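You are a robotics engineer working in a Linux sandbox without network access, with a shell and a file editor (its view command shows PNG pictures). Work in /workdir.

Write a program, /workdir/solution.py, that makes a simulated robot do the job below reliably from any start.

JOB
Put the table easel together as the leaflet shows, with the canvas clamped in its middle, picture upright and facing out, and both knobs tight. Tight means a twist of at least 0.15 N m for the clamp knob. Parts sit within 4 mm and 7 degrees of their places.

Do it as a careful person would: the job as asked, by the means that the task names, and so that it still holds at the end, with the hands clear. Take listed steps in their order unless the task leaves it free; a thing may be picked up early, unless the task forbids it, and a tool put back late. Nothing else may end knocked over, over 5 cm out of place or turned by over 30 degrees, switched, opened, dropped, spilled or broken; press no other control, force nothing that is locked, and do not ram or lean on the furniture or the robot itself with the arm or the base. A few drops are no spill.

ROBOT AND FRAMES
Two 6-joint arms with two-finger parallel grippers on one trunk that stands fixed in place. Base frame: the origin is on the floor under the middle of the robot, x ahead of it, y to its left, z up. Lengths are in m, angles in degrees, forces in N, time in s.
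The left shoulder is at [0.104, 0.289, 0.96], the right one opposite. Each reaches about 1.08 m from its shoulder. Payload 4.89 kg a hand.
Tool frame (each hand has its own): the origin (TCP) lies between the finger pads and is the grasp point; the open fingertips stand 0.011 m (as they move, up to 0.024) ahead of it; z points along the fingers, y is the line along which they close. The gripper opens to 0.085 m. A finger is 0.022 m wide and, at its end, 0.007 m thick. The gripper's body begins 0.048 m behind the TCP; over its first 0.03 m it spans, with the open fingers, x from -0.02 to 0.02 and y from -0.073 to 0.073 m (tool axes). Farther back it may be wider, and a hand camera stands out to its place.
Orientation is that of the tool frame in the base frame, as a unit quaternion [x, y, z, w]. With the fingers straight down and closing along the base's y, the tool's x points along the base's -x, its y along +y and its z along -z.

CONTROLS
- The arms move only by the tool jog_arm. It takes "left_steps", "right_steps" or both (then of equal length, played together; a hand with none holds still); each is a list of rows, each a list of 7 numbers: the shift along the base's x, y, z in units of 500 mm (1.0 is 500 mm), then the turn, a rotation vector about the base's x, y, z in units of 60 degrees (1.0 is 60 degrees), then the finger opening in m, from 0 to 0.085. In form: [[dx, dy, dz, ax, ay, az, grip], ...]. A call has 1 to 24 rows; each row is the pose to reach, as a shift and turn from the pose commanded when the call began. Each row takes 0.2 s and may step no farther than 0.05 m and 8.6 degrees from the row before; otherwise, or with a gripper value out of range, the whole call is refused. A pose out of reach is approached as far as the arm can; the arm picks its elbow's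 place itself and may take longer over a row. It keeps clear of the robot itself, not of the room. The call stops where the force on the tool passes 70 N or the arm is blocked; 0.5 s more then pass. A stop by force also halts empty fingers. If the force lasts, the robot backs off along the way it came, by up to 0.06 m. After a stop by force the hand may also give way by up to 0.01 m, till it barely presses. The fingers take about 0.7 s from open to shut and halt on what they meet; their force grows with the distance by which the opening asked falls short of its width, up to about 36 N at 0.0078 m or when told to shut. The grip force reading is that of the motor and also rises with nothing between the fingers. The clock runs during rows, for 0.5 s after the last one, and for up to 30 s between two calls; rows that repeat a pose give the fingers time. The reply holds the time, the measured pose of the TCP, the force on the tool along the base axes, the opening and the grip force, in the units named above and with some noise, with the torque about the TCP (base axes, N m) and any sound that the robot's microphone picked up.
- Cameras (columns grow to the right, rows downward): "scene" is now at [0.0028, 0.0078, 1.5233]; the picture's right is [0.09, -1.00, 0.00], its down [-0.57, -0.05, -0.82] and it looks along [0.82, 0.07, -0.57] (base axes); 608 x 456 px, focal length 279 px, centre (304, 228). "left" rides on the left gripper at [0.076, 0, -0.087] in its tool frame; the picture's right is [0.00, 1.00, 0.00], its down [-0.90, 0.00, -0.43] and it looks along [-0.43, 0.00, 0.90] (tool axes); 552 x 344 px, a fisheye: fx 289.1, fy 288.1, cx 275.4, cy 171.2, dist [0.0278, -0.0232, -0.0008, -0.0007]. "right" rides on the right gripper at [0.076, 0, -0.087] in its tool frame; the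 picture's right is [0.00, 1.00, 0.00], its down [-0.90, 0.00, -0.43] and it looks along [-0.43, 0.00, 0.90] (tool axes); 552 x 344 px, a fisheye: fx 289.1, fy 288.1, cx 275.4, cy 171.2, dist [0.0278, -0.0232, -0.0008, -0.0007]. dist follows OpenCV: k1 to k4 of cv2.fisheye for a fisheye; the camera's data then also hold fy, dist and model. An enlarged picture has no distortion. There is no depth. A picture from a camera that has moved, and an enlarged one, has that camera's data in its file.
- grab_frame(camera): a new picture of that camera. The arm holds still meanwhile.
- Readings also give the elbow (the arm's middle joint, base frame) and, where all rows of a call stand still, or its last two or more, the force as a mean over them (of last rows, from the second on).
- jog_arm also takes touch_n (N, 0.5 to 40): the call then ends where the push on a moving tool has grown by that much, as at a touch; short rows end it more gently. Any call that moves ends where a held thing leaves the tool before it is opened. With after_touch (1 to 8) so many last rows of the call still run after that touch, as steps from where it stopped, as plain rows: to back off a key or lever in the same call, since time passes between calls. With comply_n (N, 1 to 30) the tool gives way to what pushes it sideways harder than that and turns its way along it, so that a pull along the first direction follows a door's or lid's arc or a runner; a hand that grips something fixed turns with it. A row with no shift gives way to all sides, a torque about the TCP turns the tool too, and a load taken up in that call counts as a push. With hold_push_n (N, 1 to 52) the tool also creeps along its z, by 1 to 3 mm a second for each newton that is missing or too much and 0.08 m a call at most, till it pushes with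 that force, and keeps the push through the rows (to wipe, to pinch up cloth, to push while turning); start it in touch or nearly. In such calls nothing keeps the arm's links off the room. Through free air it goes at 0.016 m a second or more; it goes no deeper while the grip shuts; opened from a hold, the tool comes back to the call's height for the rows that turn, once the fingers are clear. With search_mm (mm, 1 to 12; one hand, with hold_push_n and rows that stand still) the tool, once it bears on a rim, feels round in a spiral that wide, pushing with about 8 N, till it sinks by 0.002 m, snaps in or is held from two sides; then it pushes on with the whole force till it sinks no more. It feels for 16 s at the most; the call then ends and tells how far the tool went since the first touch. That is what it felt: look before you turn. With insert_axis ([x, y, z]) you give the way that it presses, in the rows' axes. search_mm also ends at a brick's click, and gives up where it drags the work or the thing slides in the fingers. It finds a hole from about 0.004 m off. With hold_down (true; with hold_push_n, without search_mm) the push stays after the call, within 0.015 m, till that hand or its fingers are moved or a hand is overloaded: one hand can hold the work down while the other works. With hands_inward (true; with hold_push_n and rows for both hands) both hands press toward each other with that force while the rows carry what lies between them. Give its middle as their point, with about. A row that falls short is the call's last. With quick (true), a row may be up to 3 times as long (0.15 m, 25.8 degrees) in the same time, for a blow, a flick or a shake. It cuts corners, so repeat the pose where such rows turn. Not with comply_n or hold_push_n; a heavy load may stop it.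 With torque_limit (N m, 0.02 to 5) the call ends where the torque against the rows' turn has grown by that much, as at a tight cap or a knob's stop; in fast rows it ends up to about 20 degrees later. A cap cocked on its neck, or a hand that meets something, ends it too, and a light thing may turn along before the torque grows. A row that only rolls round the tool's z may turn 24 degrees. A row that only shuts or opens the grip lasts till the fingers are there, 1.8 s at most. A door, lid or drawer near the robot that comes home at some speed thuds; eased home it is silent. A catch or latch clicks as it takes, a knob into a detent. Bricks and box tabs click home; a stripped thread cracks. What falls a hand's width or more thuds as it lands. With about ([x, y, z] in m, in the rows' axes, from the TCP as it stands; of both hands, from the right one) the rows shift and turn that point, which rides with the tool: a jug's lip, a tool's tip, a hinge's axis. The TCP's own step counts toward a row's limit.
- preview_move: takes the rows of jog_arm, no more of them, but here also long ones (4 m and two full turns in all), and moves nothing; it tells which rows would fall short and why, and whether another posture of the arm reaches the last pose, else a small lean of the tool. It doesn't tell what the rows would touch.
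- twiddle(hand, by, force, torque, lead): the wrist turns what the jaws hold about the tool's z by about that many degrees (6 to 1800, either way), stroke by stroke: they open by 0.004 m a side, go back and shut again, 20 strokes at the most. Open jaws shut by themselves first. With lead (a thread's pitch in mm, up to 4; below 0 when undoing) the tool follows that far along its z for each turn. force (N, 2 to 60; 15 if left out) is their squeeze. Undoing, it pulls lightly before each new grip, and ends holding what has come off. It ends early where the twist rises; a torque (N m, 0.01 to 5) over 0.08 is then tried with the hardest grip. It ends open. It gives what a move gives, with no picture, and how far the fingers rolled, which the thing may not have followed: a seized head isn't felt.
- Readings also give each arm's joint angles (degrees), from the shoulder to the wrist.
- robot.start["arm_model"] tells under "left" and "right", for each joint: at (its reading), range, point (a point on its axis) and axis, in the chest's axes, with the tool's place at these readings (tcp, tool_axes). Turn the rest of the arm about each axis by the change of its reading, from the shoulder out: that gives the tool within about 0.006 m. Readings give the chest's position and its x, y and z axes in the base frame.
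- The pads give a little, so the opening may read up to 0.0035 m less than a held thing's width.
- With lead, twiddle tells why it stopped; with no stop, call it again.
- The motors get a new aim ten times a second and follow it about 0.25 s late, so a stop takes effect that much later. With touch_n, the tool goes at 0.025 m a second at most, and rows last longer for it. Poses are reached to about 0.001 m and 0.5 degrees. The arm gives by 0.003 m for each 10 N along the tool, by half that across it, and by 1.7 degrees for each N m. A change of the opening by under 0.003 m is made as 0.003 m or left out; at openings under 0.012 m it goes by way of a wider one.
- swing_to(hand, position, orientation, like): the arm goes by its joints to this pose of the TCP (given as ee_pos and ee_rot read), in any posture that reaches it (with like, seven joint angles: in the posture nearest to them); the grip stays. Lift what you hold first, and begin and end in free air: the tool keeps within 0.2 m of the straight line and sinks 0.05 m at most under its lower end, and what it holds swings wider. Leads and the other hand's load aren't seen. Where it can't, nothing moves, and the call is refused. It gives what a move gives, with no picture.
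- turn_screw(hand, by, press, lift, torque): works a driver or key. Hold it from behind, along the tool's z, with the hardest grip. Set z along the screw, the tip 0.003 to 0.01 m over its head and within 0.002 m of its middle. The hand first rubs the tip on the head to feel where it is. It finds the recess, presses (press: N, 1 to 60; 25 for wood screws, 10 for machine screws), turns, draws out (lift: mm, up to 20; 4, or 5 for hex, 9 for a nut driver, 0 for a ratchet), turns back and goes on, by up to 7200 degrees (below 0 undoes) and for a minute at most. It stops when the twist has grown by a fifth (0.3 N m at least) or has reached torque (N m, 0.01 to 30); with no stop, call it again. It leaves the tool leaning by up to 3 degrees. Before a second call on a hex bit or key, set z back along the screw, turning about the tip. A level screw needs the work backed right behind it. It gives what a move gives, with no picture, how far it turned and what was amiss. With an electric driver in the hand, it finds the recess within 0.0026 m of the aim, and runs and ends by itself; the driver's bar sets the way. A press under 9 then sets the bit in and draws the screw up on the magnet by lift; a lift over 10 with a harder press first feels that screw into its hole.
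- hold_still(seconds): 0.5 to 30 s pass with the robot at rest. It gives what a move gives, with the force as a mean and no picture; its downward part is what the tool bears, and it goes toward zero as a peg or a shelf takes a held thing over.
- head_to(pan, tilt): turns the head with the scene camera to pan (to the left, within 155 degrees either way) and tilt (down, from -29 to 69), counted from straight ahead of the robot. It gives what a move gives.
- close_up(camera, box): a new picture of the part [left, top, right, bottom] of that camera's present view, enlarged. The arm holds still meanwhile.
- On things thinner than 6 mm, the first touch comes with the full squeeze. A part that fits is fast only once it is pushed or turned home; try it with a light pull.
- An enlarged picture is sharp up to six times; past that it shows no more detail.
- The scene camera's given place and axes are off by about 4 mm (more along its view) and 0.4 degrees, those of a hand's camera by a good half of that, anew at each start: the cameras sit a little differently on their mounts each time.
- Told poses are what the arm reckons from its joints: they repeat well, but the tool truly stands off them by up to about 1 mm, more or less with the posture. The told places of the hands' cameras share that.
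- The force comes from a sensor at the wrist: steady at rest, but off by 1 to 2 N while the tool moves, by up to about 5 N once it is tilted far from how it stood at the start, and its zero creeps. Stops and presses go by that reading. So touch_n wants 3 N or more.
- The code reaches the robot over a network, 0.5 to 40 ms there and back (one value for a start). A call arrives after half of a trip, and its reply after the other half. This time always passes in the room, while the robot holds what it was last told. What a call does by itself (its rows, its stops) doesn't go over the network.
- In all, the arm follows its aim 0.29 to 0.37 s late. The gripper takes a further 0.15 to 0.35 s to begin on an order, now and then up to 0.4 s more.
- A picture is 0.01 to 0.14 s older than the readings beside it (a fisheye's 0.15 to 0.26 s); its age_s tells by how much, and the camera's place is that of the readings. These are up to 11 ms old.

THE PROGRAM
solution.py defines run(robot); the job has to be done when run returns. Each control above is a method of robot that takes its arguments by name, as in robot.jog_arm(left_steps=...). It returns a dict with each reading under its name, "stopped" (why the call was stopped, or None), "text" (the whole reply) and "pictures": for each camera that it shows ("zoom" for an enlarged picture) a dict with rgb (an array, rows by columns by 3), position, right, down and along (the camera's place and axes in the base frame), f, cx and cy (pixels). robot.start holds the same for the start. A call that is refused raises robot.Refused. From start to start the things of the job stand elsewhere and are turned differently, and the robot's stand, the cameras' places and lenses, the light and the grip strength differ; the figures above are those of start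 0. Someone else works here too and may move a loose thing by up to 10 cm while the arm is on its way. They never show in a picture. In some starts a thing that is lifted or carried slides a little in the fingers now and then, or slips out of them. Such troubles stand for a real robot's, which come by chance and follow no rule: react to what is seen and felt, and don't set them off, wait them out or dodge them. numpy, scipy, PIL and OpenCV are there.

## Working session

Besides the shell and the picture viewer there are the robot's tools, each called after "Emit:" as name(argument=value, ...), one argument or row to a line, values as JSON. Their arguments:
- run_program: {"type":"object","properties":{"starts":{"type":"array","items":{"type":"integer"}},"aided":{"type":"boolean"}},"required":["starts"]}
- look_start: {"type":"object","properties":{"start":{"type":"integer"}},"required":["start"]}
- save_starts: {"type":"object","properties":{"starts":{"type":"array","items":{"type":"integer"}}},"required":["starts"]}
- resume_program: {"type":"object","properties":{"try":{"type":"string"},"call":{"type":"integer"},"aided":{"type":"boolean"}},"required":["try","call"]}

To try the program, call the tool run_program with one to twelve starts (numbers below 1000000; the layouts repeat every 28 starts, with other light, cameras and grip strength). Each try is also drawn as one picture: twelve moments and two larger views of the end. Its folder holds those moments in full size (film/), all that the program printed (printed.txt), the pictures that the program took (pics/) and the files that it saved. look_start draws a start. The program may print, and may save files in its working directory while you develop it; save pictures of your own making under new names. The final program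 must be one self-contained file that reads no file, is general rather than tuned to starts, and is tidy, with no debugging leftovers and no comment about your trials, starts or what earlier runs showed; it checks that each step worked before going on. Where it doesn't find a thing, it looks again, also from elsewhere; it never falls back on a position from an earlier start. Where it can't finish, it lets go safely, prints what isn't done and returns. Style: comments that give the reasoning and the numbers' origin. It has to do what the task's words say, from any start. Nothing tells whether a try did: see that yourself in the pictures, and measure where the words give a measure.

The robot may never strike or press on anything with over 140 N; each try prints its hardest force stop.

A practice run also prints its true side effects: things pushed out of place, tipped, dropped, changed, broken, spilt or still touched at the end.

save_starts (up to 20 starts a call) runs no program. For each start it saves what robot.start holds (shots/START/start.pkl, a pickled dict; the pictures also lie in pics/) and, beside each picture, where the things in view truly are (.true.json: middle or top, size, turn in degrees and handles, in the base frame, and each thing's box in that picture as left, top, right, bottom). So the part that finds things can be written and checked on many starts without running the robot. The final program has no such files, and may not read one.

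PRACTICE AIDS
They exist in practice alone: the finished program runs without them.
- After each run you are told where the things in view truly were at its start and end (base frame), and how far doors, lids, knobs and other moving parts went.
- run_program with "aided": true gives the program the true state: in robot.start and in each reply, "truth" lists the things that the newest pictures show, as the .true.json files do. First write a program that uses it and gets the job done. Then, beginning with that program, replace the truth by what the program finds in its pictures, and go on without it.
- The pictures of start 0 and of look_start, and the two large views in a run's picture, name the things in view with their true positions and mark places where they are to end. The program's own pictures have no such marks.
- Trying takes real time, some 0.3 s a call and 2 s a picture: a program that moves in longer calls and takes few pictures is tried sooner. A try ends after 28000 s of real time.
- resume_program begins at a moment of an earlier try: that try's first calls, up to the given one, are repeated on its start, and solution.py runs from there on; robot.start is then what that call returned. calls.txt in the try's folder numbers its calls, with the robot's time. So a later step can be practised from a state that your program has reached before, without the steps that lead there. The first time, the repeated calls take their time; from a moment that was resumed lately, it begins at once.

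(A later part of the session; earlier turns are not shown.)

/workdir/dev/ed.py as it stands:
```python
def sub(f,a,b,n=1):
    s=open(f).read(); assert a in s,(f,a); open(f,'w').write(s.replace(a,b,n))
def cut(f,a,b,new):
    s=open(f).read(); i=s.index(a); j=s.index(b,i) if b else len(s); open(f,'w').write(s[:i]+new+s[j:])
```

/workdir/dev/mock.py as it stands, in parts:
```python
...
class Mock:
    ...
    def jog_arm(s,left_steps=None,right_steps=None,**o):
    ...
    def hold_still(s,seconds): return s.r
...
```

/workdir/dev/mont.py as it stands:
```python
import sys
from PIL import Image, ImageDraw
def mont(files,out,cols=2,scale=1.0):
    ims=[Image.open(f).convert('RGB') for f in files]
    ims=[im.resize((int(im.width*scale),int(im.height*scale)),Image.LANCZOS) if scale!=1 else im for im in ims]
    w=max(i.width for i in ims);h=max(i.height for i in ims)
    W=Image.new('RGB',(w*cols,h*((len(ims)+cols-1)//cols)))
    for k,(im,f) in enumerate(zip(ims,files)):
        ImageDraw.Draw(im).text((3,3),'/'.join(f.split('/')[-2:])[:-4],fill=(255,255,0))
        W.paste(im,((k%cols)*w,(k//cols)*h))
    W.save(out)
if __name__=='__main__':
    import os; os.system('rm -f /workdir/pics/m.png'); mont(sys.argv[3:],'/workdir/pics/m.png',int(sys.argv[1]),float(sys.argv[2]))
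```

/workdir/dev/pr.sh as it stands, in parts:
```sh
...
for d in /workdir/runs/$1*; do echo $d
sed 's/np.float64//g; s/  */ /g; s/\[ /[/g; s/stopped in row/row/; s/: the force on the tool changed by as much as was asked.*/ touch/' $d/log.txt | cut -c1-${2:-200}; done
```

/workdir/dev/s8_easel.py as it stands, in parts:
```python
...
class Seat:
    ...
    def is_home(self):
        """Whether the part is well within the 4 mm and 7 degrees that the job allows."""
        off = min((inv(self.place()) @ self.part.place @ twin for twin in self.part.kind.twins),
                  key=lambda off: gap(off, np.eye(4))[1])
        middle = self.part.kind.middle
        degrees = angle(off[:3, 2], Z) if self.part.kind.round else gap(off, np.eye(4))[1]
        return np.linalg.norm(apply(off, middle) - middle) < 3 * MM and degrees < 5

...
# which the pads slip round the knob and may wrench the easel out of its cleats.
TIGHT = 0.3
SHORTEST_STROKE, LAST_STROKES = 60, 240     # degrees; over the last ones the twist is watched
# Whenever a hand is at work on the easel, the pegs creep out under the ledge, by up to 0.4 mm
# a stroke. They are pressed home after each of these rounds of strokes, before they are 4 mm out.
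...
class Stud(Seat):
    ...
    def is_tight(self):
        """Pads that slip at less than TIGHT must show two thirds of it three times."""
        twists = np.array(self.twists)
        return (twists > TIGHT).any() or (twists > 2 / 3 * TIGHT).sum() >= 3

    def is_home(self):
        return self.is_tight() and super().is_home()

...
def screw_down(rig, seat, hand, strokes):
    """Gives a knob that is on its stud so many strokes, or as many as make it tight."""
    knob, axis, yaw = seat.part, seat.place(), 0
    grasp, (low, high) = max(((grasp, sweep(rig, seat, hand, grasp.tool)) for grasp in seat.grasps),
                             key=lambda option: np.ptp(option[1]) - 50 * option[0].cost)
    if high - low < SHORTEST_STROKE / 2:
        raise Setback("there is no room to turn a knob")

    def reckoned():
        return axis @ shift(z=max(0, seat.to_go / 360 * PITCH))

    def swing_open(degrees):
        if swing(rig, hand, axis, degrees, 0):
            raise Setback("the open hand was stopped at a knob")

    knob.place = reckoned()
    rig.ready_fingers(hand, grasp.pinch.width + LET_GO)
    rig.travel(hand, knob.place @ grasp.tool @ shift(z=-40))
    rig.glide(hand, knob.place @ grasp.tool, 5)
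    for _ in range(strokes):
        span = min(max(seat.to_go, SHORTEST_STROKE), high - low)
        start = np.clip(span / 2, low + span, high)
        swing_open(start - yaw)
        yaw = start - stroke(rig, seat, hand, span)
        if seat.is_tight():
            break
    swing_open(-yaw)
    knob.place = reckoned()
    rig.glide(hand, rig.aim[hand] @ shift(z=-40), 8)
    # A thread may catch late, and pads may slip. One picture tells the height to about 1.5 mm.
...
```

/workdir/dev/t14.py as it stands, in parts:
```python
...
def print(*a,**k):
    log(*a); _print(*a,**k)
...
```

View /workdir/pics/ends.png

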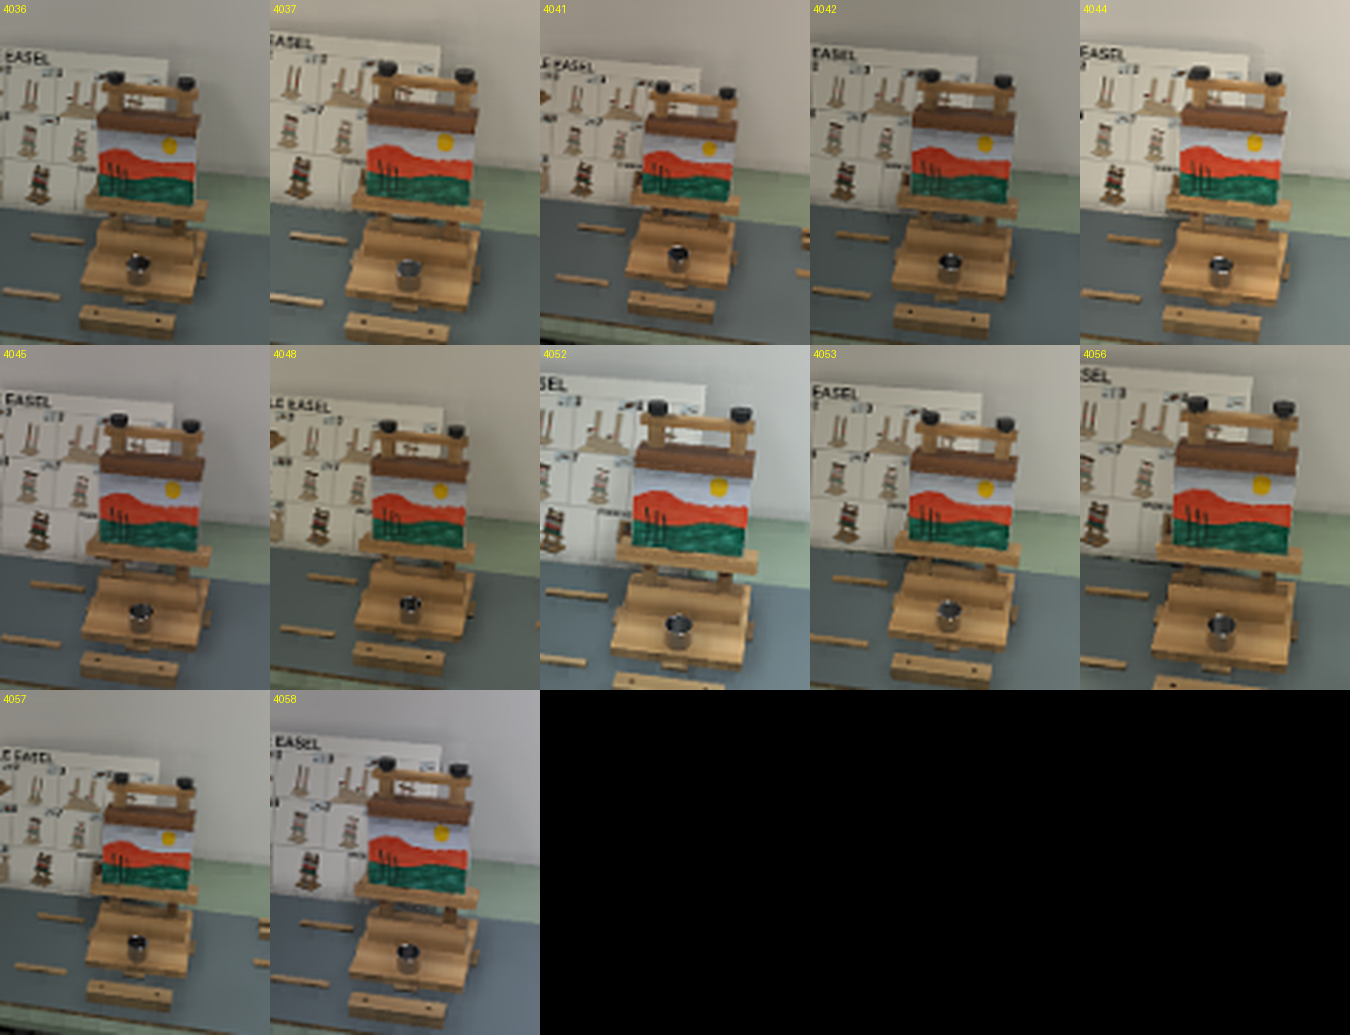

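```bash
cd /workdir/runs; for d in 039_*; do echo $d; grep "  stroke\|on stud\|DONE knob" $d/log.txt | awk '/stroke/{printf "%s/%s ", $6, $8} /on stud/{printf "[h%s] ", $5} /DONE/{print ""}' | sed 's/np.float64//g'; done; grep "  stroke" 039_start3039/log.txt | tail -8 | cut -c1-220; sed -n '/^class Stud/,/^def sweep/p' ../dev/s8_easel.py
```

```text
039_start2016
1985/0.03 1855/-0.01 1725/0.04 1595/0.04 [h4.29] 1465/0.05 1335/-0.01 1205/-0.01 1075/0.06 945/0.0 815/-0.02 685/-0.01 [h1.71] 555/0.01 425/0.05 295/0.02 165/-0.01 35/0.06 -25/0.21 -48/0.32 [h-0.26] 
1950/-0.08 1795/0.01 1640/0.03 1485/0.05 [h4.22] 1330/0.05 1175/0.05 1020/-0.01 865/0.02 710/0.05 555/0.03 400/0.05 [h0.5] 245/0.01 90/-0.0 0/0.07 -52/0.39 [h-0.49] 
039_start2018
1975/0.03 1845/-0.0 1715/0.04 1585/0.07 [h4.14] 1455/-0.01 1325/0.01 1195/-0.01 1065/0.05 935/-0.06 805/-0.0 675/0.01 [h1.69] 545/0.07 415/0.01 285/0.02 155/0.01 25/0.03 -35/0.23 -50/0.35 [h-0.18] 
1960/-0.0 1815/0.05 1670/0.05 1525/0.03 [h4.6] 1380/0.02 1235/0.08 1090/0.04 945/0.02 800/0.04 655/0.01 510/0.05 [h1.83] 365/-0.01 220/0.01 152/0.03 8/0.02 -52/-0.02 -75/0.25 -98/0.25 [h0.54] -120/0.26 [h0.59] 
039_start3036
2020/0.06 1925/-0.01 1830/0.02 1735/0.01 [h4.53] 1640/-0.01 1545/-0.03 1450/0.01 1355/-0.02 1260/0.04 1165/0.03 1070/0.04 [h2.87] 975/-0.07 880/0.06 785/-0.01 690/0.06 595/0.04 500/-0.04 405/0.04 [h1.05] 310/0.01 215/0.05 120/0.05 25/0.09 -35/0.13 -42/0.27 -58/0.4 [h-0.01] 
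1990/0.06 1875/0.04 1760/0.06 1645/0.04 [h4.32] 1530/-0.01 1415/0.01 1300/0.04 1185/-0.01 1070/-0.0 955/0.07 840/-0.04 [h2.24] 725/0.06 610/-0.01 495/0.04 380/0.01 265/0.06 150/-0.01 35/0.02 [h0.22] -25/0.2 -40/0.41 [h0.07] 
039_start3039
1990/-0.12 1865/0.03 1740/-0.01 1615/0.02 [h4.25] 1490/0.01 1365/-0.01 1240/-0.02 1115/0.05 990/0.03 865/0.01 740/0.05 [h1.83] 615/0.05 490/0.06 365/0.02 240/0.02 115/0.12 0/0.09 -60/0.33 [h-0.33] 
1955/0.0 1805/0.02 1655/0.11 1505/-0.02 [h4.6] 1355/0.09 1205/0.04 1055/0.03 905/0.02 755/0.02 605/0.01 455/0.01 [h1.27] 305/-0.0 155/-0.0 5/0.03 -55/0.4 [h0.38] 
039_start3040
1990/0.02 1875/0.06 1760/0.0 1645/0.02 [h4.29] 1530/0.08 1415/0.05 1300/0.01 1185/-0.0 1070/0.02 955/0.19 840/-0.0 [h2.21] 725/0.03 610/0.05 495/-0.0 380/-0.01 265/0.02 240/0.01 218/0.03 [h0.54] 102/-0.0 88/0.03 0/-0.02 -52/0.48 [h-0.03] 
1965/0.08 1825/0.02 1685/0.12 1545/0.02 [h4.13] 1405/-0.04 1265/0.01 1125/-0.02 985/0.04 845/0.15 705/0.02 565/0.0 [h1.53] 425/0.06 285/0.02 240/-0.04 210/0.04 180/0.07 135/0.01 105/0.02 [h0.32] 68/0.04 0/0.06 -15/0.13 -60/0.31 [h-0.02] 
039_start3041
2005/-0.0 1895/0.04 1785/0.03 1675/0.04 [h4.5] 1565/-0.02 1455/0.03 1345/0.06 1235/0.12 1125/0.01 1015/0.04 905/0.02 [h2.41] 795/-0.01 685/0.02 575/-0.01 465/0.04 355/0.03 245/0.0 135/0.02 [h0.32] 25/0.03 -35/0.32 [h-0.01] 
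1960/-0.0 1815/0.07 1670/0.02 1525/-0.02 [h4.06] 1380/0.05 1235/0.01 1090/0.01 945/0.04 800/0.0 655/-0.0 510/0.06 [h1.5] 365/0.0 220/0.07 75/0.02 0/0.02 -30/0.32 [h0.17] 
039_start3042
2015/0.01 1925/0.08 1835/0.03 1745/0.01 [h4.67] 1655/-0.01 1565/0.05 1475/0.06 1385/-0.02 1295/0.01 1205/-0.03 1115/-0.01 [h2.96] 1025/0.02 935/-0.01 845/-0.01 755/0.03 665/0.01 575/-0.05 485/0.04 [h1.17] 395/-0.02 305/0.06 215/0.03 125/0.06 35/0.02 -25/0.22 -62/0.6 [h-0.01] 
1990/0.04 1875/0.02 1760/-0.0 1645/0.06 [h4.55] 1530/0.06 1415/0.05 1300/0.05 1185/0.04 1070/0.01 955/0.05 840/0.01 [h2.24] 725/0.07 610/-0.02 495/0.02 380/-0.04 265/0.0 150/0.04 35/0.0 [h0.18] -25/0.11 -48/0.23 -55/0.29 -115/0.81 [h0.1] 
039_start3043
2005/0.05 1905/0.06 1805/0.05 1705/-0.02 [h4.45] 1605/0.04 1505/0.09 1405/-0.0 1305/0.04 1205/0.04 1105/0.04 1005/0.0 [h2.65] 905/0.03 805/0.08 705/-0.0 605/0.02 505/-0.02 405/0.08 305/0.11 [h0.7] 205/0.04 105/0.06 5/0.11 -55/0.35 [h-0.01] 
1975/-0.07 1845/-0.0 1715/0.05 1585/0.01 [h4.4] 1455/0.02 1325/0.01 1195/-0.05 1065/-0.01 935/0.01 805/0.02 675/0.02 [h2.06] 545/0.03 415/0.11 285/0.19 155/0.06 25/0.01 -35/0.19 -72/0.31 [h0.28] 
039_start3045
039_start3046
2005/0.01 1895/0.01 1785/0.07 1675/-0.02 [h4.79] 1565/0.01 1455/-0.03 1345/0.06 1235/0.04 1125/0.03 1015/0.03 905/0.04 [h2.44] 795/-0.02 685/0.01 575/0.02 465/0.05 355/0.04 245/0.02 135/0.02 [h0.46] 25/-0.0 -35/0.11 -58/0.41 [h0.21] 
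1970/0.06 1835/-0.06 1700/0.04 1565/0.06 [h4.29] 1430/-0.01 1295/0.04 1160/0.03 1025/0.04 890/0.01 755/0.04 620/0.0 [h1.66] 485/0.05 350/-0.01 215/0.03 80/-0.05 0/0.11 -60/0.39 [h0.25] 
039_start3047
1995/0.04 1885/0.02 1775/0.02 1665/-0.01 [h4.42] 1555/0.01 1445/-0.02 1335/0.0 1225/0.01 1115/0.02 1005/0.05 895/0.03 [h2.36] 785/0.03 675/0.02 565/0.03 455/0.0 345/-0.01 240/0.05 225/0.03 [h0.62] 210/0.04 195/0.08 180/0.02 165/0.01 150/0.01 135/-0.01 120/0.01 [h0.31] 105/-0.01 90/0.02 75/-0.01 60/0.05 45/-0.04 30/0.03 15/0.02 [h0.14] 8/0.05 0/0.04 -15/-0.02 -30/0.01 -38/0.03 -52/-0.03 -68/0.08 [h-0.02] -82/0.12 -90/0.12 -98/0.24 -105/0.33 [h-0.04] 
1960/0.05 1815/0.0 1670/0.05 1525/0.03 [h4.41] 1380/0.02 1235/0.07 1090/-0.01 945/0.0 800/0.04 655/0.03 510/0.04 [h1.83] 365/0.05 240/0.05 225/0.03 210/0.02 195/0.02 180/0.01 165/0.01 [h0.87] 150/0.02 135/0.0 120/0.03 105/0.02 90/0.02 75/0.0 60/0.04 [h0.65] 45/0.02 30/0.01 15/-0.03 0/0.04 -15/0.05 -22/0.01 -30/0.04 [h0.42] -45/0.1 -52/0.09 -60/0.17 -68/0.18 -75/0.3 -82/0.32 [h0.37] 
039_start3050
1990/0.05 1875/-0.02 1760/-0.02 1645/0.01 [h4.56] 1530/-0.06 1415/0.02 1300/0.01 1185/0.02 1070/0.03 955/0.06 840/-0.05 [h2.68] 725/0.04 610/0.01 495/-0.03 380/-0.02 265/0.17 150/0.06 35/0.06 [h0.44] -25/0.04 -70/0.15 -78/0.3 -100/0.37 [h0.34] 
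1965/-0.08 1825/-0.09 1685/0.04 1545/0.07 [h4.06] 1405/0.02 1265/0.06 1125/0.02 985/0.0 845/0.05 705/-0.03 565/0.02 [h0.97] 425/-0.04 285/0.01 180/0.02 82/0.04 22/0.1 -30/0.04 -82/0.25 [h0.03] -98/0.29 -112/0.31 [h0.04] 
[1800s c840]   stroke 150 to_go 905 tw 0.02 [-0.07] un -0.09 [-1.6  4.   2.7]
[1812s c844]   stroke 150 to_go 755 tw 0.02 [-0.05] un -0.07 [0.3 4.3 3.3]
[1824s c848]   stroke 150 to_go 605 tw 0.01 [0.02] un 0.02 [0.2 3.2 2.3]
[1836s c852]   stroke 150 to_go 455 tw 0.01 [0.01] un 0.0 [-0.7  3.5  1.9]
[1884s c875]   stroke 150 to_go 305 tw -0.0 [-0.03] un -0.03 [-0.3  3.1  1.6]
[1905s c891]   stroke 150 to_go 155 tw -0.0 [0.11, -0.02, -0.02, -0.05, 0.02, 0.01, -0.01, -0.1, 0.08, 0.02, 0.01, -0.03, -0.02] un -0.02 [-0.9  4.5  3.9]
[1933s c914]   stroke 150 to_go 5 tw 0.03 [0.17, 0.2, 0.26, 0.22, 0.21, 0.23, 0.21, 0.3, 0.09, 0.19, 0.1, 0.25, 0.1, 0.12, 0.11, 0.06, 0.05, 0.18, 0.12, 0.1] un 0.08 [-0.   4.2  1.5]
[1948s c925]   stroke 60 to_go -55 tw 0.4 [0.0, 0.18, 0.13, 0.19, -0.07, -0.03, 0.22, 0.26] un -0.14 [-1.5  3.7  0.4]
class Stud(Seat):
    """A knob's seat. Heights count from the start of the thread."""

    ways = [("left", 0)]        # that arm reaches farther round; from below, its camera sees the hole
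    to_go, twists = 0, ()       # degrees that are left to turn; the twist at each stroke's end
    drift = 0                   # how fast the sensor's zero sinks as the hand swings, N m a degree

    def is_tight(self):
        """Pads that slip at less than TIGHT must show two thirds of it three times."""
        twists = np.array(self.twists)
        return (twists > TIGHT).any() or (twists > 2 / 3 * TIGHT).sum() >= 3

    def is_home(self):
        return self.is_tight() and super().is_home()

    def fill(self, rig):
        knob, hand = self.part, self.ways[0][0]
        if knob.hand or not self.is_over() or self.height() > self.rim - 3:
            bring(rig, self)
            rig.park(OTHER[hand])
            first = max(-55, sweep(rig, self, hand, knob.grasp.tool)[0])
            lower(rig, self)
            # The first stroke is made while the hand still holds the knob square to the stud.
            swing(rig, hand, self.place(), first, first / 360 * PITCH)
            self.to_go, self.twists = THREAD_TURNS * 360 + first, ()
            let_go(rig, knob)
        for strokes in ROUNDS:
            if not self.is_tight():
                screw_down(rig, self, hand, strokes)
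            if self.is_tight():
                break
            press_pegs(rig)
        look_at_seat(rig, self, hand)
        if not self.is_home():
            raise Setback("a knob didn't get tight on the rail")


def sweep(rig, seat, hand, tool):
```

```bash
cd /workdir/dev; PYTHONPATH=.:$PYTHONPATH python3 mont.py 3 0.8 ../runs/043_start4056/pics/{534,580,581,582,583,815}_zoom.png
```

```text
(no output)
```

View /workdir/pics/m.png

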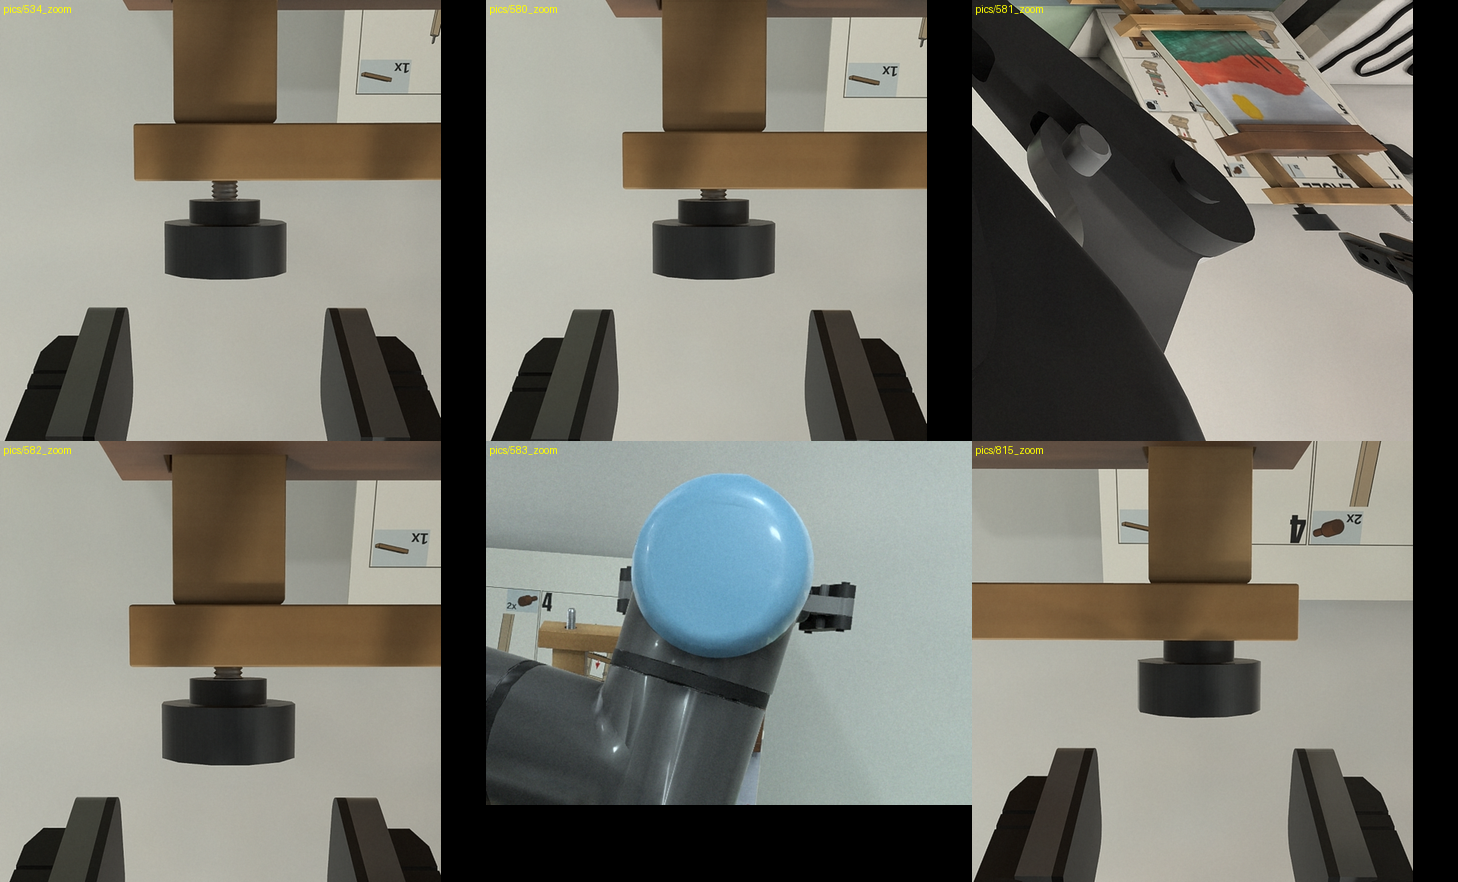

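```bash
cd /workdir/dev; cat > ../solution.py <<'E'
import numpy as np
from scipy.spatial.transform import Rotation
np.set_printoptions(suppress=True,precision=3)
A=np.array([np.sin(np.radians(10)),0,np.cos(np.radians(10))])
def show(tag,r): print(tag,round(r['time'],1),'tw',round(float(np.array(r['left_ft_torque'])@A),3),r['left_ft_torque'],r['left_force'],r['left_grip_width'],r['left_ee_pos'])
def run(robot):
    show('start',robot.start)
    for k in range(5): show('hold',robot.hold_still(seconds=0.5))
    show('hold2',robot.hold_still(seconds=2)); r=robot.hold_still(seconds=2); show('hold2',r); print(r['text'])
    show('open',robot.jog_arm(left_steps=[[0,0,0,0,0,0,0.0355]]))
    for k in range(5): show('hold',robot.hold_still(seconds=0.5))
    show('hold2',robot.hold_still(seconds=2)); show('hold2',robot.hold_still(seconds=2))
    for k in range(4): show('rows',robot.jog_arm(left_steps=[[0,0,0,0,0,0,0.0355]]*4))
E
```

```text
(no output)
```

Emit:
resume_program(
  try="043_start4056",
  call=525,
)

```text
start 4056: the program ran to its end; ended at 1243 s after 19 calls; force stops 0; side effects: none; picture: runs/044_start4056/film.png
truly, at the start (base frame, m): easel upright middle [0.785, 0.306, 0.757], turned -90.0 degrees; ledge peg middle [0.665, 0.151, 0.768], turned -90.0 degrees; easel upright middle [0.785, 0.246, 0.757], turned -90.0 degrees; ledge peg middle [0.665, 0.051, 0.768], turned -90.0 degrees; easel ledge middle [0.755, 0.377, 0.753], turned 0.0 degrees; painted canvas middle [0.895, -0.179, 0.807], turned -90.0 degrees; canvas clamp middle [0.783, -0.117, 0.753], turned 161.0 degrees; easel top rail middle [0.755, 0.466, 0.748], turned 0.0 degrees; rinsing cup middle [0.844, -0.269, 0.763], turned 115.0 degrees; clamp knob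 middle [0.967, -0.098, 0.738], turned 133.0 degrees; clamp knob middle [0.614, -0.185, 0.74], turned 8.0 degrees; manikin hand middle [0.755, -0.384, 0.764], turned -90.0 degrees; manikin waist middle [0.673, -0.479, 0.751], turned -90.0 degrees; manikin forearm middle [0.755, -0.449, 0.77], turned -90.0 degrees; manikin hips middle [0.855, -0.374, 0.777], turned -90.0 degrees
truly, at the end (base frame, m): easel upright middle [0.858, 0.156, 0.916], turned -90.0 degrees; ledge peg middle [0.839, 0.156, 0.845], turned 100.0 degrees; easel upright middle [0.858, 0.046, 0.916], turned -90.0 degrees; ledge peg middle [0.84, 0.046, 0.845], turned 100.0 degrees; easel ledge middle [0.84, 0.101, 0.864], turned -90.0 degrees; painted canvas middle [0.845, 0.101, 0.934], turned -90.0 degrees; canvas clamp middle [0.866, 0.1, 1.0], turned -90.0 degrees; easel top rail middle [0.883, 0.101, 1.044], turned -90.0 degrees; rinsing cup middle [0.844, -0.269, 0.763], turned 115.0 degrees; clamp knob middle [0.967, -0.098, 0.738], turned 133.0 degrees; clamp knob middle [0.885, 0.045, 1.061], turned -46.0 degrees; easel base middle [0.822, 0.101, 0.776], turned -90.0 degrees; easel parts board middle [0.785, 0.101, 0.75], turned -90.0 degrees; manikin waist middle [0.673, -0.479, 0.751], turned -90.0 degrees; easel leaflet middle [1.06, 0.317, 0.863], turned -91.0 degrees; manikin upper arm middle [0.755, -0.514, 0.776], turned -90.0 degrees
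.69] [-3.7, -3.9, 2.1] 0.0264 [0.8804, 0.0587, 1.074]
hold 1217.7 tw 0.69 [0.06, -0.41, 0.69] [-3.6, -4.0, 2.0] 0.0264 [0.8804, 0.0587, 1.074]
hold 1218.7 tw 0.685 [0.09, -0.4, 0.68] [-3.6, -4.0, 2.2] 0.0264 [0.8804, 0.0587, 1.074]
hold 1219.7 tw 0.685 [0.09, -0.39, 0.68] [-3.7, -3.8, 2.3] 0.0264 [0.8804, 0.0587, 1.074]
hold 1220.7 tw 0.675 [0.09, -0.39, 0.67] [-3.5, -4.0, 2.2] 0.0264 [0.8804, 0.0587, 1.074]
hold2 1223.2 tw 0.654 [0.08, -0.39, 0.65] [-3.4, -3.9, 2.2] 0.0264 [0.8804, 0.0587, 1.074]
hold2 1225.7 tw 0.662 [0.07, -0.41, 0.66] [-3.6, -3.9, 1.9] 0.0264 [0.8804, 0.0587, 1.074]
time: 1225.7
left_ee_pos: [0.8804, 0.0587, 1.074]
left_ee_rot: [0.412, 0.732, -0.343, 0.42]
left_force: [-3.6, -3.9, 1.9]
left_mean force: [-3.47, -3.77, 2.19]
left_ft_torque: [0.07, -0.41, 0.66]
left_grip_width: 0.0264
left_grasp_force: 29.1
left_joint angles: [1.7, 46.0, 0.0, 66.1, 153.2, 33.0, -34.0]
left_elbow: [0.365, 0.4038, 1.255]
right_ee_pos: [0.4703, -0.4992, 1.0807]
right_ee_rot: [0.0, 1.0, 0.0, -0.001]
right_force: [-0.3, -0.3, 1.5]
right_mean force: [-0.16, -0.22, 1.46]
right_ft_torque: [0.04, -0.03, 0.02]
right_grip_width: 0.0201
right_grasp_force: 0.1
right_joint angles: [-29.6, -12.5, 0.0, 110.2, 97.5, 90.0, -29.7]
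right_elbow: [-0.017, -0.3681, 1.375]
chest position: [-0.0001, -0.0001, 0.9598]
chest axes: [[1.0, 0.0, 0.0001], [0.0, 1.0, 0.0], [-0.0001, 0.0, 1.0]]
head pan, tilt: [10.0, 41.9]
open 1227.0 tw 0.609 [0.16, -0.34, 0.59] [-3.2, -3.6, -0.1] 0.0351 [0.8804, 0.0587, 1.074]
hold 1228.0 tw 0.631 [0.12, -0.36, 0.62] [-3.5, -3.5, -0.3] 0.0351 [0.8804, 0.0587, 1.074]
hold 1229.0 tw 0.617 [0.15, -0.35, 0.6] [-3.3, -3.7, -0.2] 0.0351 [0.8804, 0.0587, 1.074]
hold 1230.0 tw 0.63 [0.17, -0.35, 0.61] [-3.5, -3.4, 0.1] 0.0351 [0.8804, 0.0587, 1.074]
hold 1231.0 tw 0.617 [0.15, -0.34, 0.6] [-3.2, -3.8, -0.2] 0.0351 [0.8804, 0.0587, 1.074]
hold 1232.0 tw 0.637 [0.15, -0.37, 0.62] [-3.5, -3.7, -0.1] 0.0351 [0.8804, 0.0587, 1.074]
hold2 1234.5 tw 0.635 [0.2, -0.34, 0.61] [-3.5, -3.6, 0.3] 0.0351 [0.8804, 0.0587, 1.074]
hold2 1237.0 tw 0.602 [0.12, -0.35, 0.59] [-3.2, -3.6, -0.3] 0.0351 [0.8804, 0.0587, 1.074]
rows 1238.5 tw 0.613 [0.13, -0.37, 0.6] [-3.4, -3.5, -0.3] 0.0351 [0.8804, 0.0587, 1.074]
rows 1240.0 tw 0.595 [0.14, -0.34, 0.58] [-3.2, -3.7, -0.2] 0.0351 [0.8804, 0.0587, 1.074]
rows 1241.5 tw 0.658 [0.16, -0.36, 0.64] [-3.5, -3.9, -0.1] 0.0351 [0.8804, 0.0587, 1.074]
rows 1243.0 tw 0.613 [0.13, -0.35, 0.6] [-3.3, -3.7, -0.3] 0.0351 [0.8804, 0.0587, 1.074]
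```

```bash
cd /workdir; cp dev/solution_043.py solution.py; head -3 runs/044_start4056/printed.txt
```

```text
start 1215.7 tw 0.702 [0.07, -0.4, 0.7] [-3.7, -4.0, 1.5] 0.0264 [0.8803, 0.0587, 1.0741]
hold 1216.7 tw 0.692 [0.07, -0.4, 0.69] [-3.7, -3.9, 2.1] 0.0264 [0.8804, 0.0587, 1.074]
hold 1217.7 tw 0.69 [0.06, -0.41, 0.69] [-3.6, -4.0, 2.0] 0.0264 [0.8804, 0.0587, 1.074]
```

```bash
cd /workdir/dev; cat > ../solution.py <<'E'
import numpy as np
A=np.array([np.sin(np.radians(10)),0,np.cos(np.radians(10))])
def tw(r): return round(float(np.array(r['left_ft_torque'])@A),2)
def run(robot):
    q=[];h=[];s=[];m=[];mh=[]
    for k in range(25):
        q.append(tw(robot.jog_arm(left_steps=[[0,0,0,0,0,0,0.0355]])))
        h+= [tw(robot.hold_still(seconds=0.5)) for _ in range(2)]
        s.append(tw(robot.jog_arm(left_steps=[[0,0,0,0,0,0,0]])))
    robot.jog_arm(left_steps=[[0,0,0,0,0,0,0.0355]])
    for k in range(30):
        a=(A*(1,-1)[k%2]*5/60).tolist()
        m.append(tw(robot.jog_arm(left_steps=[[0,0,0,*a,0.0355]]*2))); mh.append(tw(robot.hold_still(seconds=0.5)))
    for n,v in (('open',q),('rest',h),('shut',s),('move',m),('moverest',mh)): print(n,round(np.std(v),3),v)
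E
```

```text
(no output)
```

Emit:
resume_program(
  try="043_start4056",
  call=525,
)

```text
start 4056: the program ran to its end; ended at 1396 s after 161 calls; force stops 0; side effects: none; picture: runs/045_start4056/film.png
truly, at the start (base frame, m): easel upright middle [0.785, 0.306, 0.757], turned -90.0 degrees; ledge peg middle [0.665, 0.151, 0.768], turned -90.0 degrees; easel upright middle [0.785, 0.246, 0.757], turned -90.0 degrees; ledge peg middle [0.665, 0.051, 0.768], turned -90.0 degrees; easel ledge middle [0.755, 0.377, 0.753], turned 0.0 degrees; painted canvas middle [0.895, -0.179, 0.807], turned -90.0 degrees; canvas clamp middle [0.783, -0.117, 0.753], turned 161.0 degrees; easel top rail middle [0.755, 0.466, 0.748], turned 0.0 degrees; rinsing cup middle [0.844, -0.269, 0.763], turned 115.0 degrees; clamp knob middle [0.967, -0.098, 0.738], turned 133.0 degrees; clamp knob middle [0.614, -0.185, 0.74], turned 8.0 degrees; manikin hand middle [0.755, -0.384, 0.764], turned -90.0 degrees; manikin waist middle [0.673, -0.479, 0.751], turned -90.0 degrees; manikin forearm middle [0.755, -0.449, 0.77], turned -90.0 degrees; manikin hips middle [0.855, -0.374, 0.777], turned -90.0 degrees
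truly, at the end (base frame, m): easel upright middle [0.858, 0.156, 0.916], turned -90.0 degrees; ledge peg middle [0.839, 0.155, 0.845], turned 99.0 degrees; easel upright middle [0.858, 0.045, 0.916], turned -90.0 degrees; ledge peg middle [0.84, 0.046, 0.845], turned 99.0 degrees; easel ledge middle [0.84, 0.101, 0.864], turned -90.0 degrees; painted canvas middle [0.845, 0.101, 0.934], turned -90.0 degrees; canvas clamp middle [0.866, 0.1, 1.0], turned -90.0 degrees; easel top rail middle [0.883, 0.101, 1.044], turned -90.0 degrees; rinsing cup middle [0.844, -0.269, 0.763], turned 115.0 degrees; clamp knob middle [0.967, -0.098, 0.738], turned 133.0 degrees; clamp knob middle [0.885, 0.045, 1.061], turned -46.0 degrees; easel base middle [0.822, 0.101, 0.776], turned -90.0 degrees; easel parts board middle [0.785, 0.101, 0.75], turned -90.0 degrees; manikin waist middle [0.673, -0.479, 0.751], turned -90.0 degrees; easel leaflet middle [1.06, 0.317, 0.863], turned -91.0 degrees; manikin upper arm middle [0.755, -0.514, 0.776], turned -90.0 degrees
open 0.029 [0.4, 0.44, 0.44, 0.4, 0.41, 0.46, 0.42, 0.44, 0.42, 0.41, 0.42, 0.44, 0.4, 0.43, 0.4, 0.42, 0.41, 0.4, 0.45, 0.51, 0.45, 0.47, 0.47, 0.48, 0.47]
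rest 0.03 [0.44, 0.41, 0.42, 0.43, 0.45, 0.43, 0.41, 0.4, 0.41, 0.39, 0.42, 0.44, 0.44, 0.43, 0.43, 0.44, 0.43, 0.4, 0.44, 0.46, 0.45, 0.41, 0.44, 0.41, 0.38, 0.43, 0.41, 0.39, 0.42, 0.41, 0.43, 0.4, 0.4, 0.43, 0.42, 0.39, 0.47, 0.47, 0.48, 0.47, 0.48, 0.49, 0.46, 0.43, 0.48, 0.51, 0.47, 0.48, 0.48, 0.45]
shut 0.027 [0.42, 0.44, 0.4, 0.4, 0.4, 0.41, 0.41, 0.43, 0.4, 0.4, 0.45, 0.42, 0.41, 0.4, 0.43, 0.43, 0.42, 0.37, 0.46, 0.43, 0.44, 0.44, 0.46, 0.49, 0.48]
move 0.047 [0.56, 0.63, 0.48, 0.54, 0.51, 0.53, 0.59, 0.62, 0.59, 0.55, 0.64, 0.5, 0.64, 0.6, 0.52, 0.56, 0.58, 0.63, 0.57, 0.63, 0.56, 0.61, 0.65, 0.57, 0.51, 0.64, 0.52, 0.56, 0.55, 0.59]
moverest 0.048 [0.56, 0.64, 0.47, 0.56, 0.51, 0.53, 0.6, 0.6, 0.55, 0.53, 0.65, 0.48, 0.63, 0.61, 0.57, 0.56, 0.56, 0.63, 0.6, 0.64, 0.57, 0.6, 0.63, 0.57, 0.54, 0.6, 0.53, 0.49, 0.54, 0.59]
```

```bash
cd /workdir; cp dev/solution_043.py solution.py
```

```text
(no output)
```

```bash
cd /workdir/dev; cat > /tmp/e.py <<'E'
from ed import *
f='s8_easel.py'
sub(f,"to_go, twists = 0, ()       # degrees","to_go, twists = 0, (0,)     # degrees")
cut(f,'        """Pads that slip at less than TIGHT must','    def is_home(self):\n        return self.is_tight()',
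'''        """The sensor's zero can jump by as much as TIGHT, so one twist counts only at the thread's
        end. Elsewhere, and with pads that slip at less, three of five strokes must meet resistance.
        """
        return (self.to_go < 0 and self.twists[-1] > TIGHT
                or sum(twist > BEARING for twist in self.twists[-5:]) >= 3)

''')
sub(f,"THREAD_TURNS * 360 + first, ()","THREAD_TURNS * 360 + first, (0,)")
sub(f,"TIGHT = 0.3\nSHORTEST_STROKE, LAST_STROKES = 60, 240     # degrees; over the last ones the twist is watched\n",
"TIGHT, BEARING = 0.3, 0.2\nSHORTEST_STROKE, LAST_STROKES = 60, 240     # degrees; over the last ones the twist is watched\nCHECK_STROKE = 30                           # degrees; builds up TIGHT on a knob that bears\n")
sub(f,"        span = min(max(seat.to_go, SHORTEST_STROKE), high - low)\n",
"        span = CHECK_STROKE if seat.twists[-1] > BEARING else max(seat.to_go, SHORTEST_STROKE)\n        span = min(span, high - low)\n")
sub(f,"if high - low < SHORTEST_STROKE / 2:","if high - low < CHECK_STROKE:")
E
PYTHONPATH=. python3 /tmp/e.py; sed -i 's/sum(twist > BEARING for twist in self.twists\[-5:\])/sum(felt > BEARING for felt in self.twists[-5:])/' s8_easel.py; sed -n '/^THREAD_START/,/^def sweep/p;/^def screw_down/,/^# ----/p' s8_easel.py; cd ../runs/043_start4056; PYTHONPATH=/workdir/dev:$PYTHONPATH python3 /workdir/dev/mont.py 4 0.6 pics/{249,250,251,253,254,255,258,259,260,270,271,272}_zoom.png
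```

```text
THREAD_START = 6.8      # so far over the rail (mm) a knob that is slipped on meets the thread
THREAD_TURNS = 6        # from there to the rail
PITCH = 1               # mm
# The sensor tells a twist to about 0.05 N m. Once a knob bears, its twist grows by 0.011 N m a
# degree. Twice the 0.15 N m asked allows for the sensor, and is yet well under the 0.6 N m at
# which the pads slip round the knob and may wrench the easel out of its cleats.
TIGHT, BEARING = 0.3, 0.2
SHORTEST_STROKE, LAST_STROKES = 60, 240     # degrees; over the last ones the twist is watched
CHECK_STROKE = 30                           # degrees; builds up TIGHT on a knob that bears
# Whenever a hand is at work on the easel, the pegs creep out under the ledge, by up to 0.4 mm
# a stroke. They are pressed home after each of these rounds of strokes, before they are 4 mm out.
ROUNDS = (4, 7, 7, 7, 7, 7, 7)


class Stud(Seat):
    """A knob's seat. Heights count from the start of the thread."""

    ways = [("left", 0)]        # that arm reaches farther round; from below, its camera sees the hole
    to_go, twists = 0, (0,)     # degrees that are left to turn; the twist at each stroke's end
    drift = 0                   # how fast the sensor's zero sinks as the hand swings, N m a degree

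    def is_tight(self):
        """The sensor's zero can jump by as much as TIGHT, so one twist counts only at the thread's
        end. Elsewhere, and with pads that slip at less, three of five strokes must meet resistance.
        """
        return (self.to_go < 0 and self.twists[-1] > TIGHT
                or sum(felt > BEARING for felt in self.twists[-5:]) >= 3)

    def is_home(self):
        return self.is_tight() and super().is_home()

    def fill(self, rig):
        knob, hand = self.part, self.ways[0][0]
        if knob.hand or not self.is_over() or self.height() > self.rim - 3:
            bring(rig, self)
            rig.park(OTHER[hand])
            first = max(-55, sweep(rig, self, hand, knob.grasp.tool)[0])
            lower(rig, self)
            # The first stroke is made while the hand still holds the knob square to the stud.
            swing(rig, hand, self.place(), first, first / 360 * PITCH)
            self.to_go, self.twists = THREAD_TURNS * 360 + first, (0,)
            let_go(rig, knob)
        for strokes in ROUNDS:
            if not self.is_tight():
                screw_down(rig, self, hand, strokes)
            if self.is_tight():
                break
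            press_pegs(rig)
        look_at_seat(rig, self, hand)
        if not self.is_home():
            raise Setback("a knob didn't get tight on the rail")


def sweep(rig, seat, hand, tool):
def screw_down(rig, seat, hand, strokes):
    """Gives a knob that is on its stud so many strokes, or as many as make it tight."""
    knob, axis, yaw = seat.part, seat.place(), 0
    grasp, (low, high) = max(((grasp, sweep(rig, seat, hand, grasp.tool)) for grasp in seat.grasps),
                             key=lambda option: np.ptp(option[1]) - 50 * option[0].cost)
    if high - low < CHECK_STROKE:
        raise Setback("there is no room to turn a knob")

    def reckoned():
        return axis @ shift(z=max(0, seat.to_go / 360 * PITCH))

    def swing_open(degrees):
        if swing(rig, hand, axis, degrees, 0):
            raise Setback("the open hand was stopped at a knob")

    knob.place = reckoned()
    rig.ready_fingers(hand, grasp.pinch.width + LET_GO)
    rig.travel(hand, knob.place @ grasp.tool @ shift(z=-40))
    rig.glide(hand, knob.place @ grasp.tool, 5)
    for _ in range(strokes):
        span = CHECK_STROKE if seat.twists[-1] > BEARING else max(seat.to_go, SHORTEST_STROKE)
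        span = min(span, high - low)
        start = np.clip(span / 2, low + span, high)
        swing_open(start - yaw)
        yaw = start - stroke(rig, seat, hand, span)
        if seat.is_tight():
            break
    swing_open(-yaw)
    knob.place = reckoned()
    rig.glide(hand, rig.aim[hand] @ shift(z=-40), 8)
    # A thread may catch late, and pads may slip. One picture tells the height to about 1.5 mm.
    seat.to_go = max(seat.to_go, (height_on_stud(rig, seat, hand) - 1.6) / PITCH * 360)


# ---------------------------------------------------------------------------
```

View /workdir/pics/m.png

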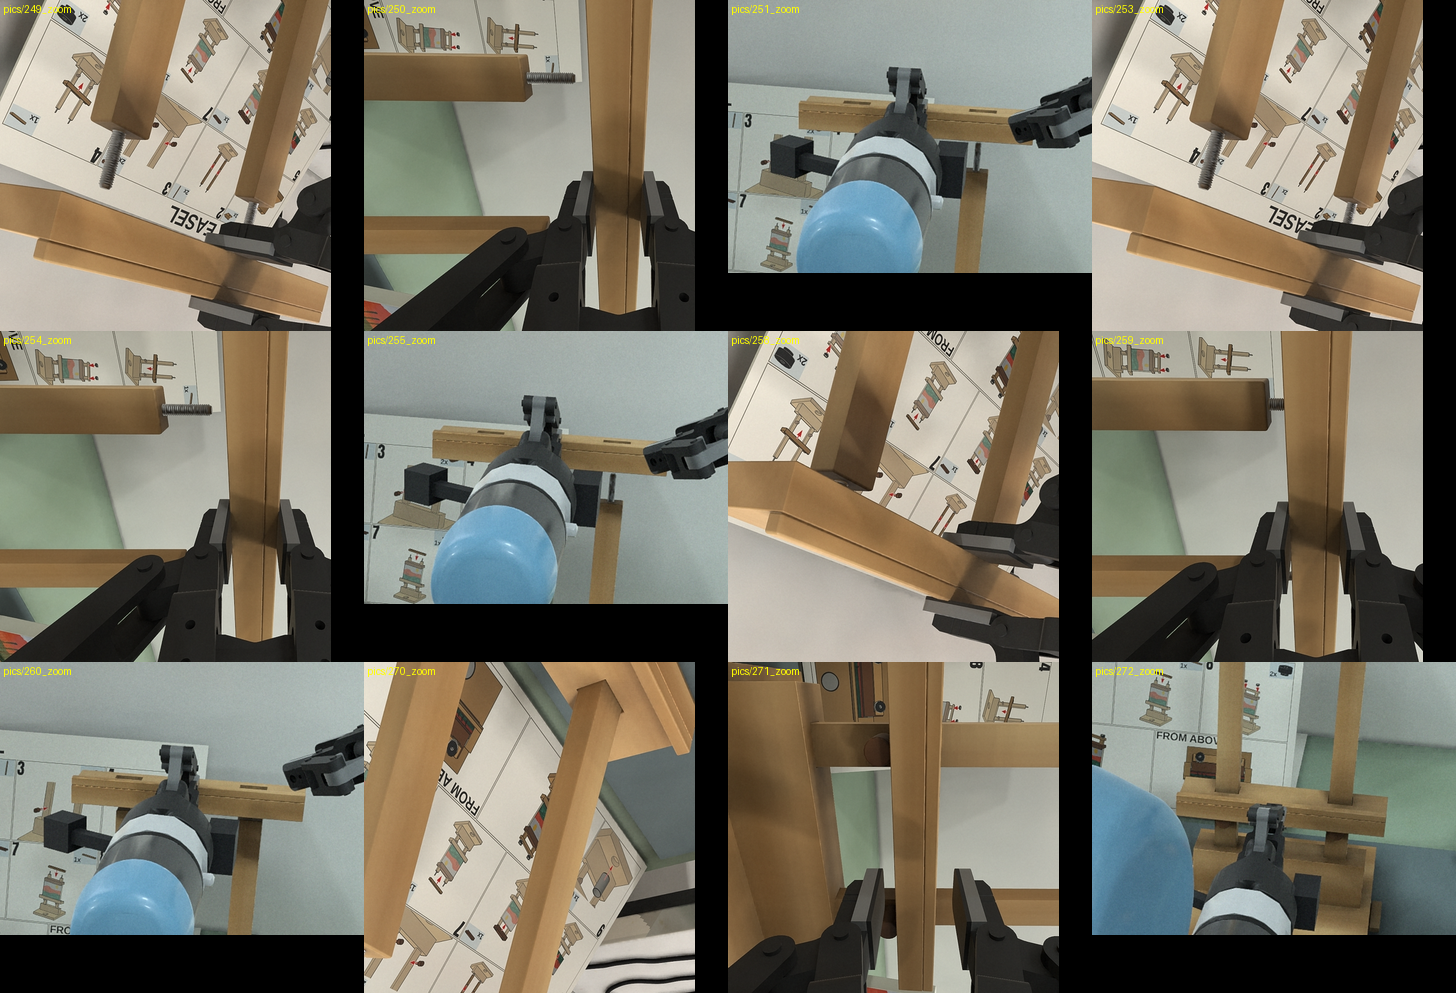

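```bash
cd /workdir/runs/043_start4056; PYTHONPATH=/workdir/dev:$PYTHONPATH python3 /workdir/dev/mont.py 4 0.6 pics/{309,318,319,326,327,333,334,341,342,352,354,364}_zoom.png
```

```text
(no output)
```

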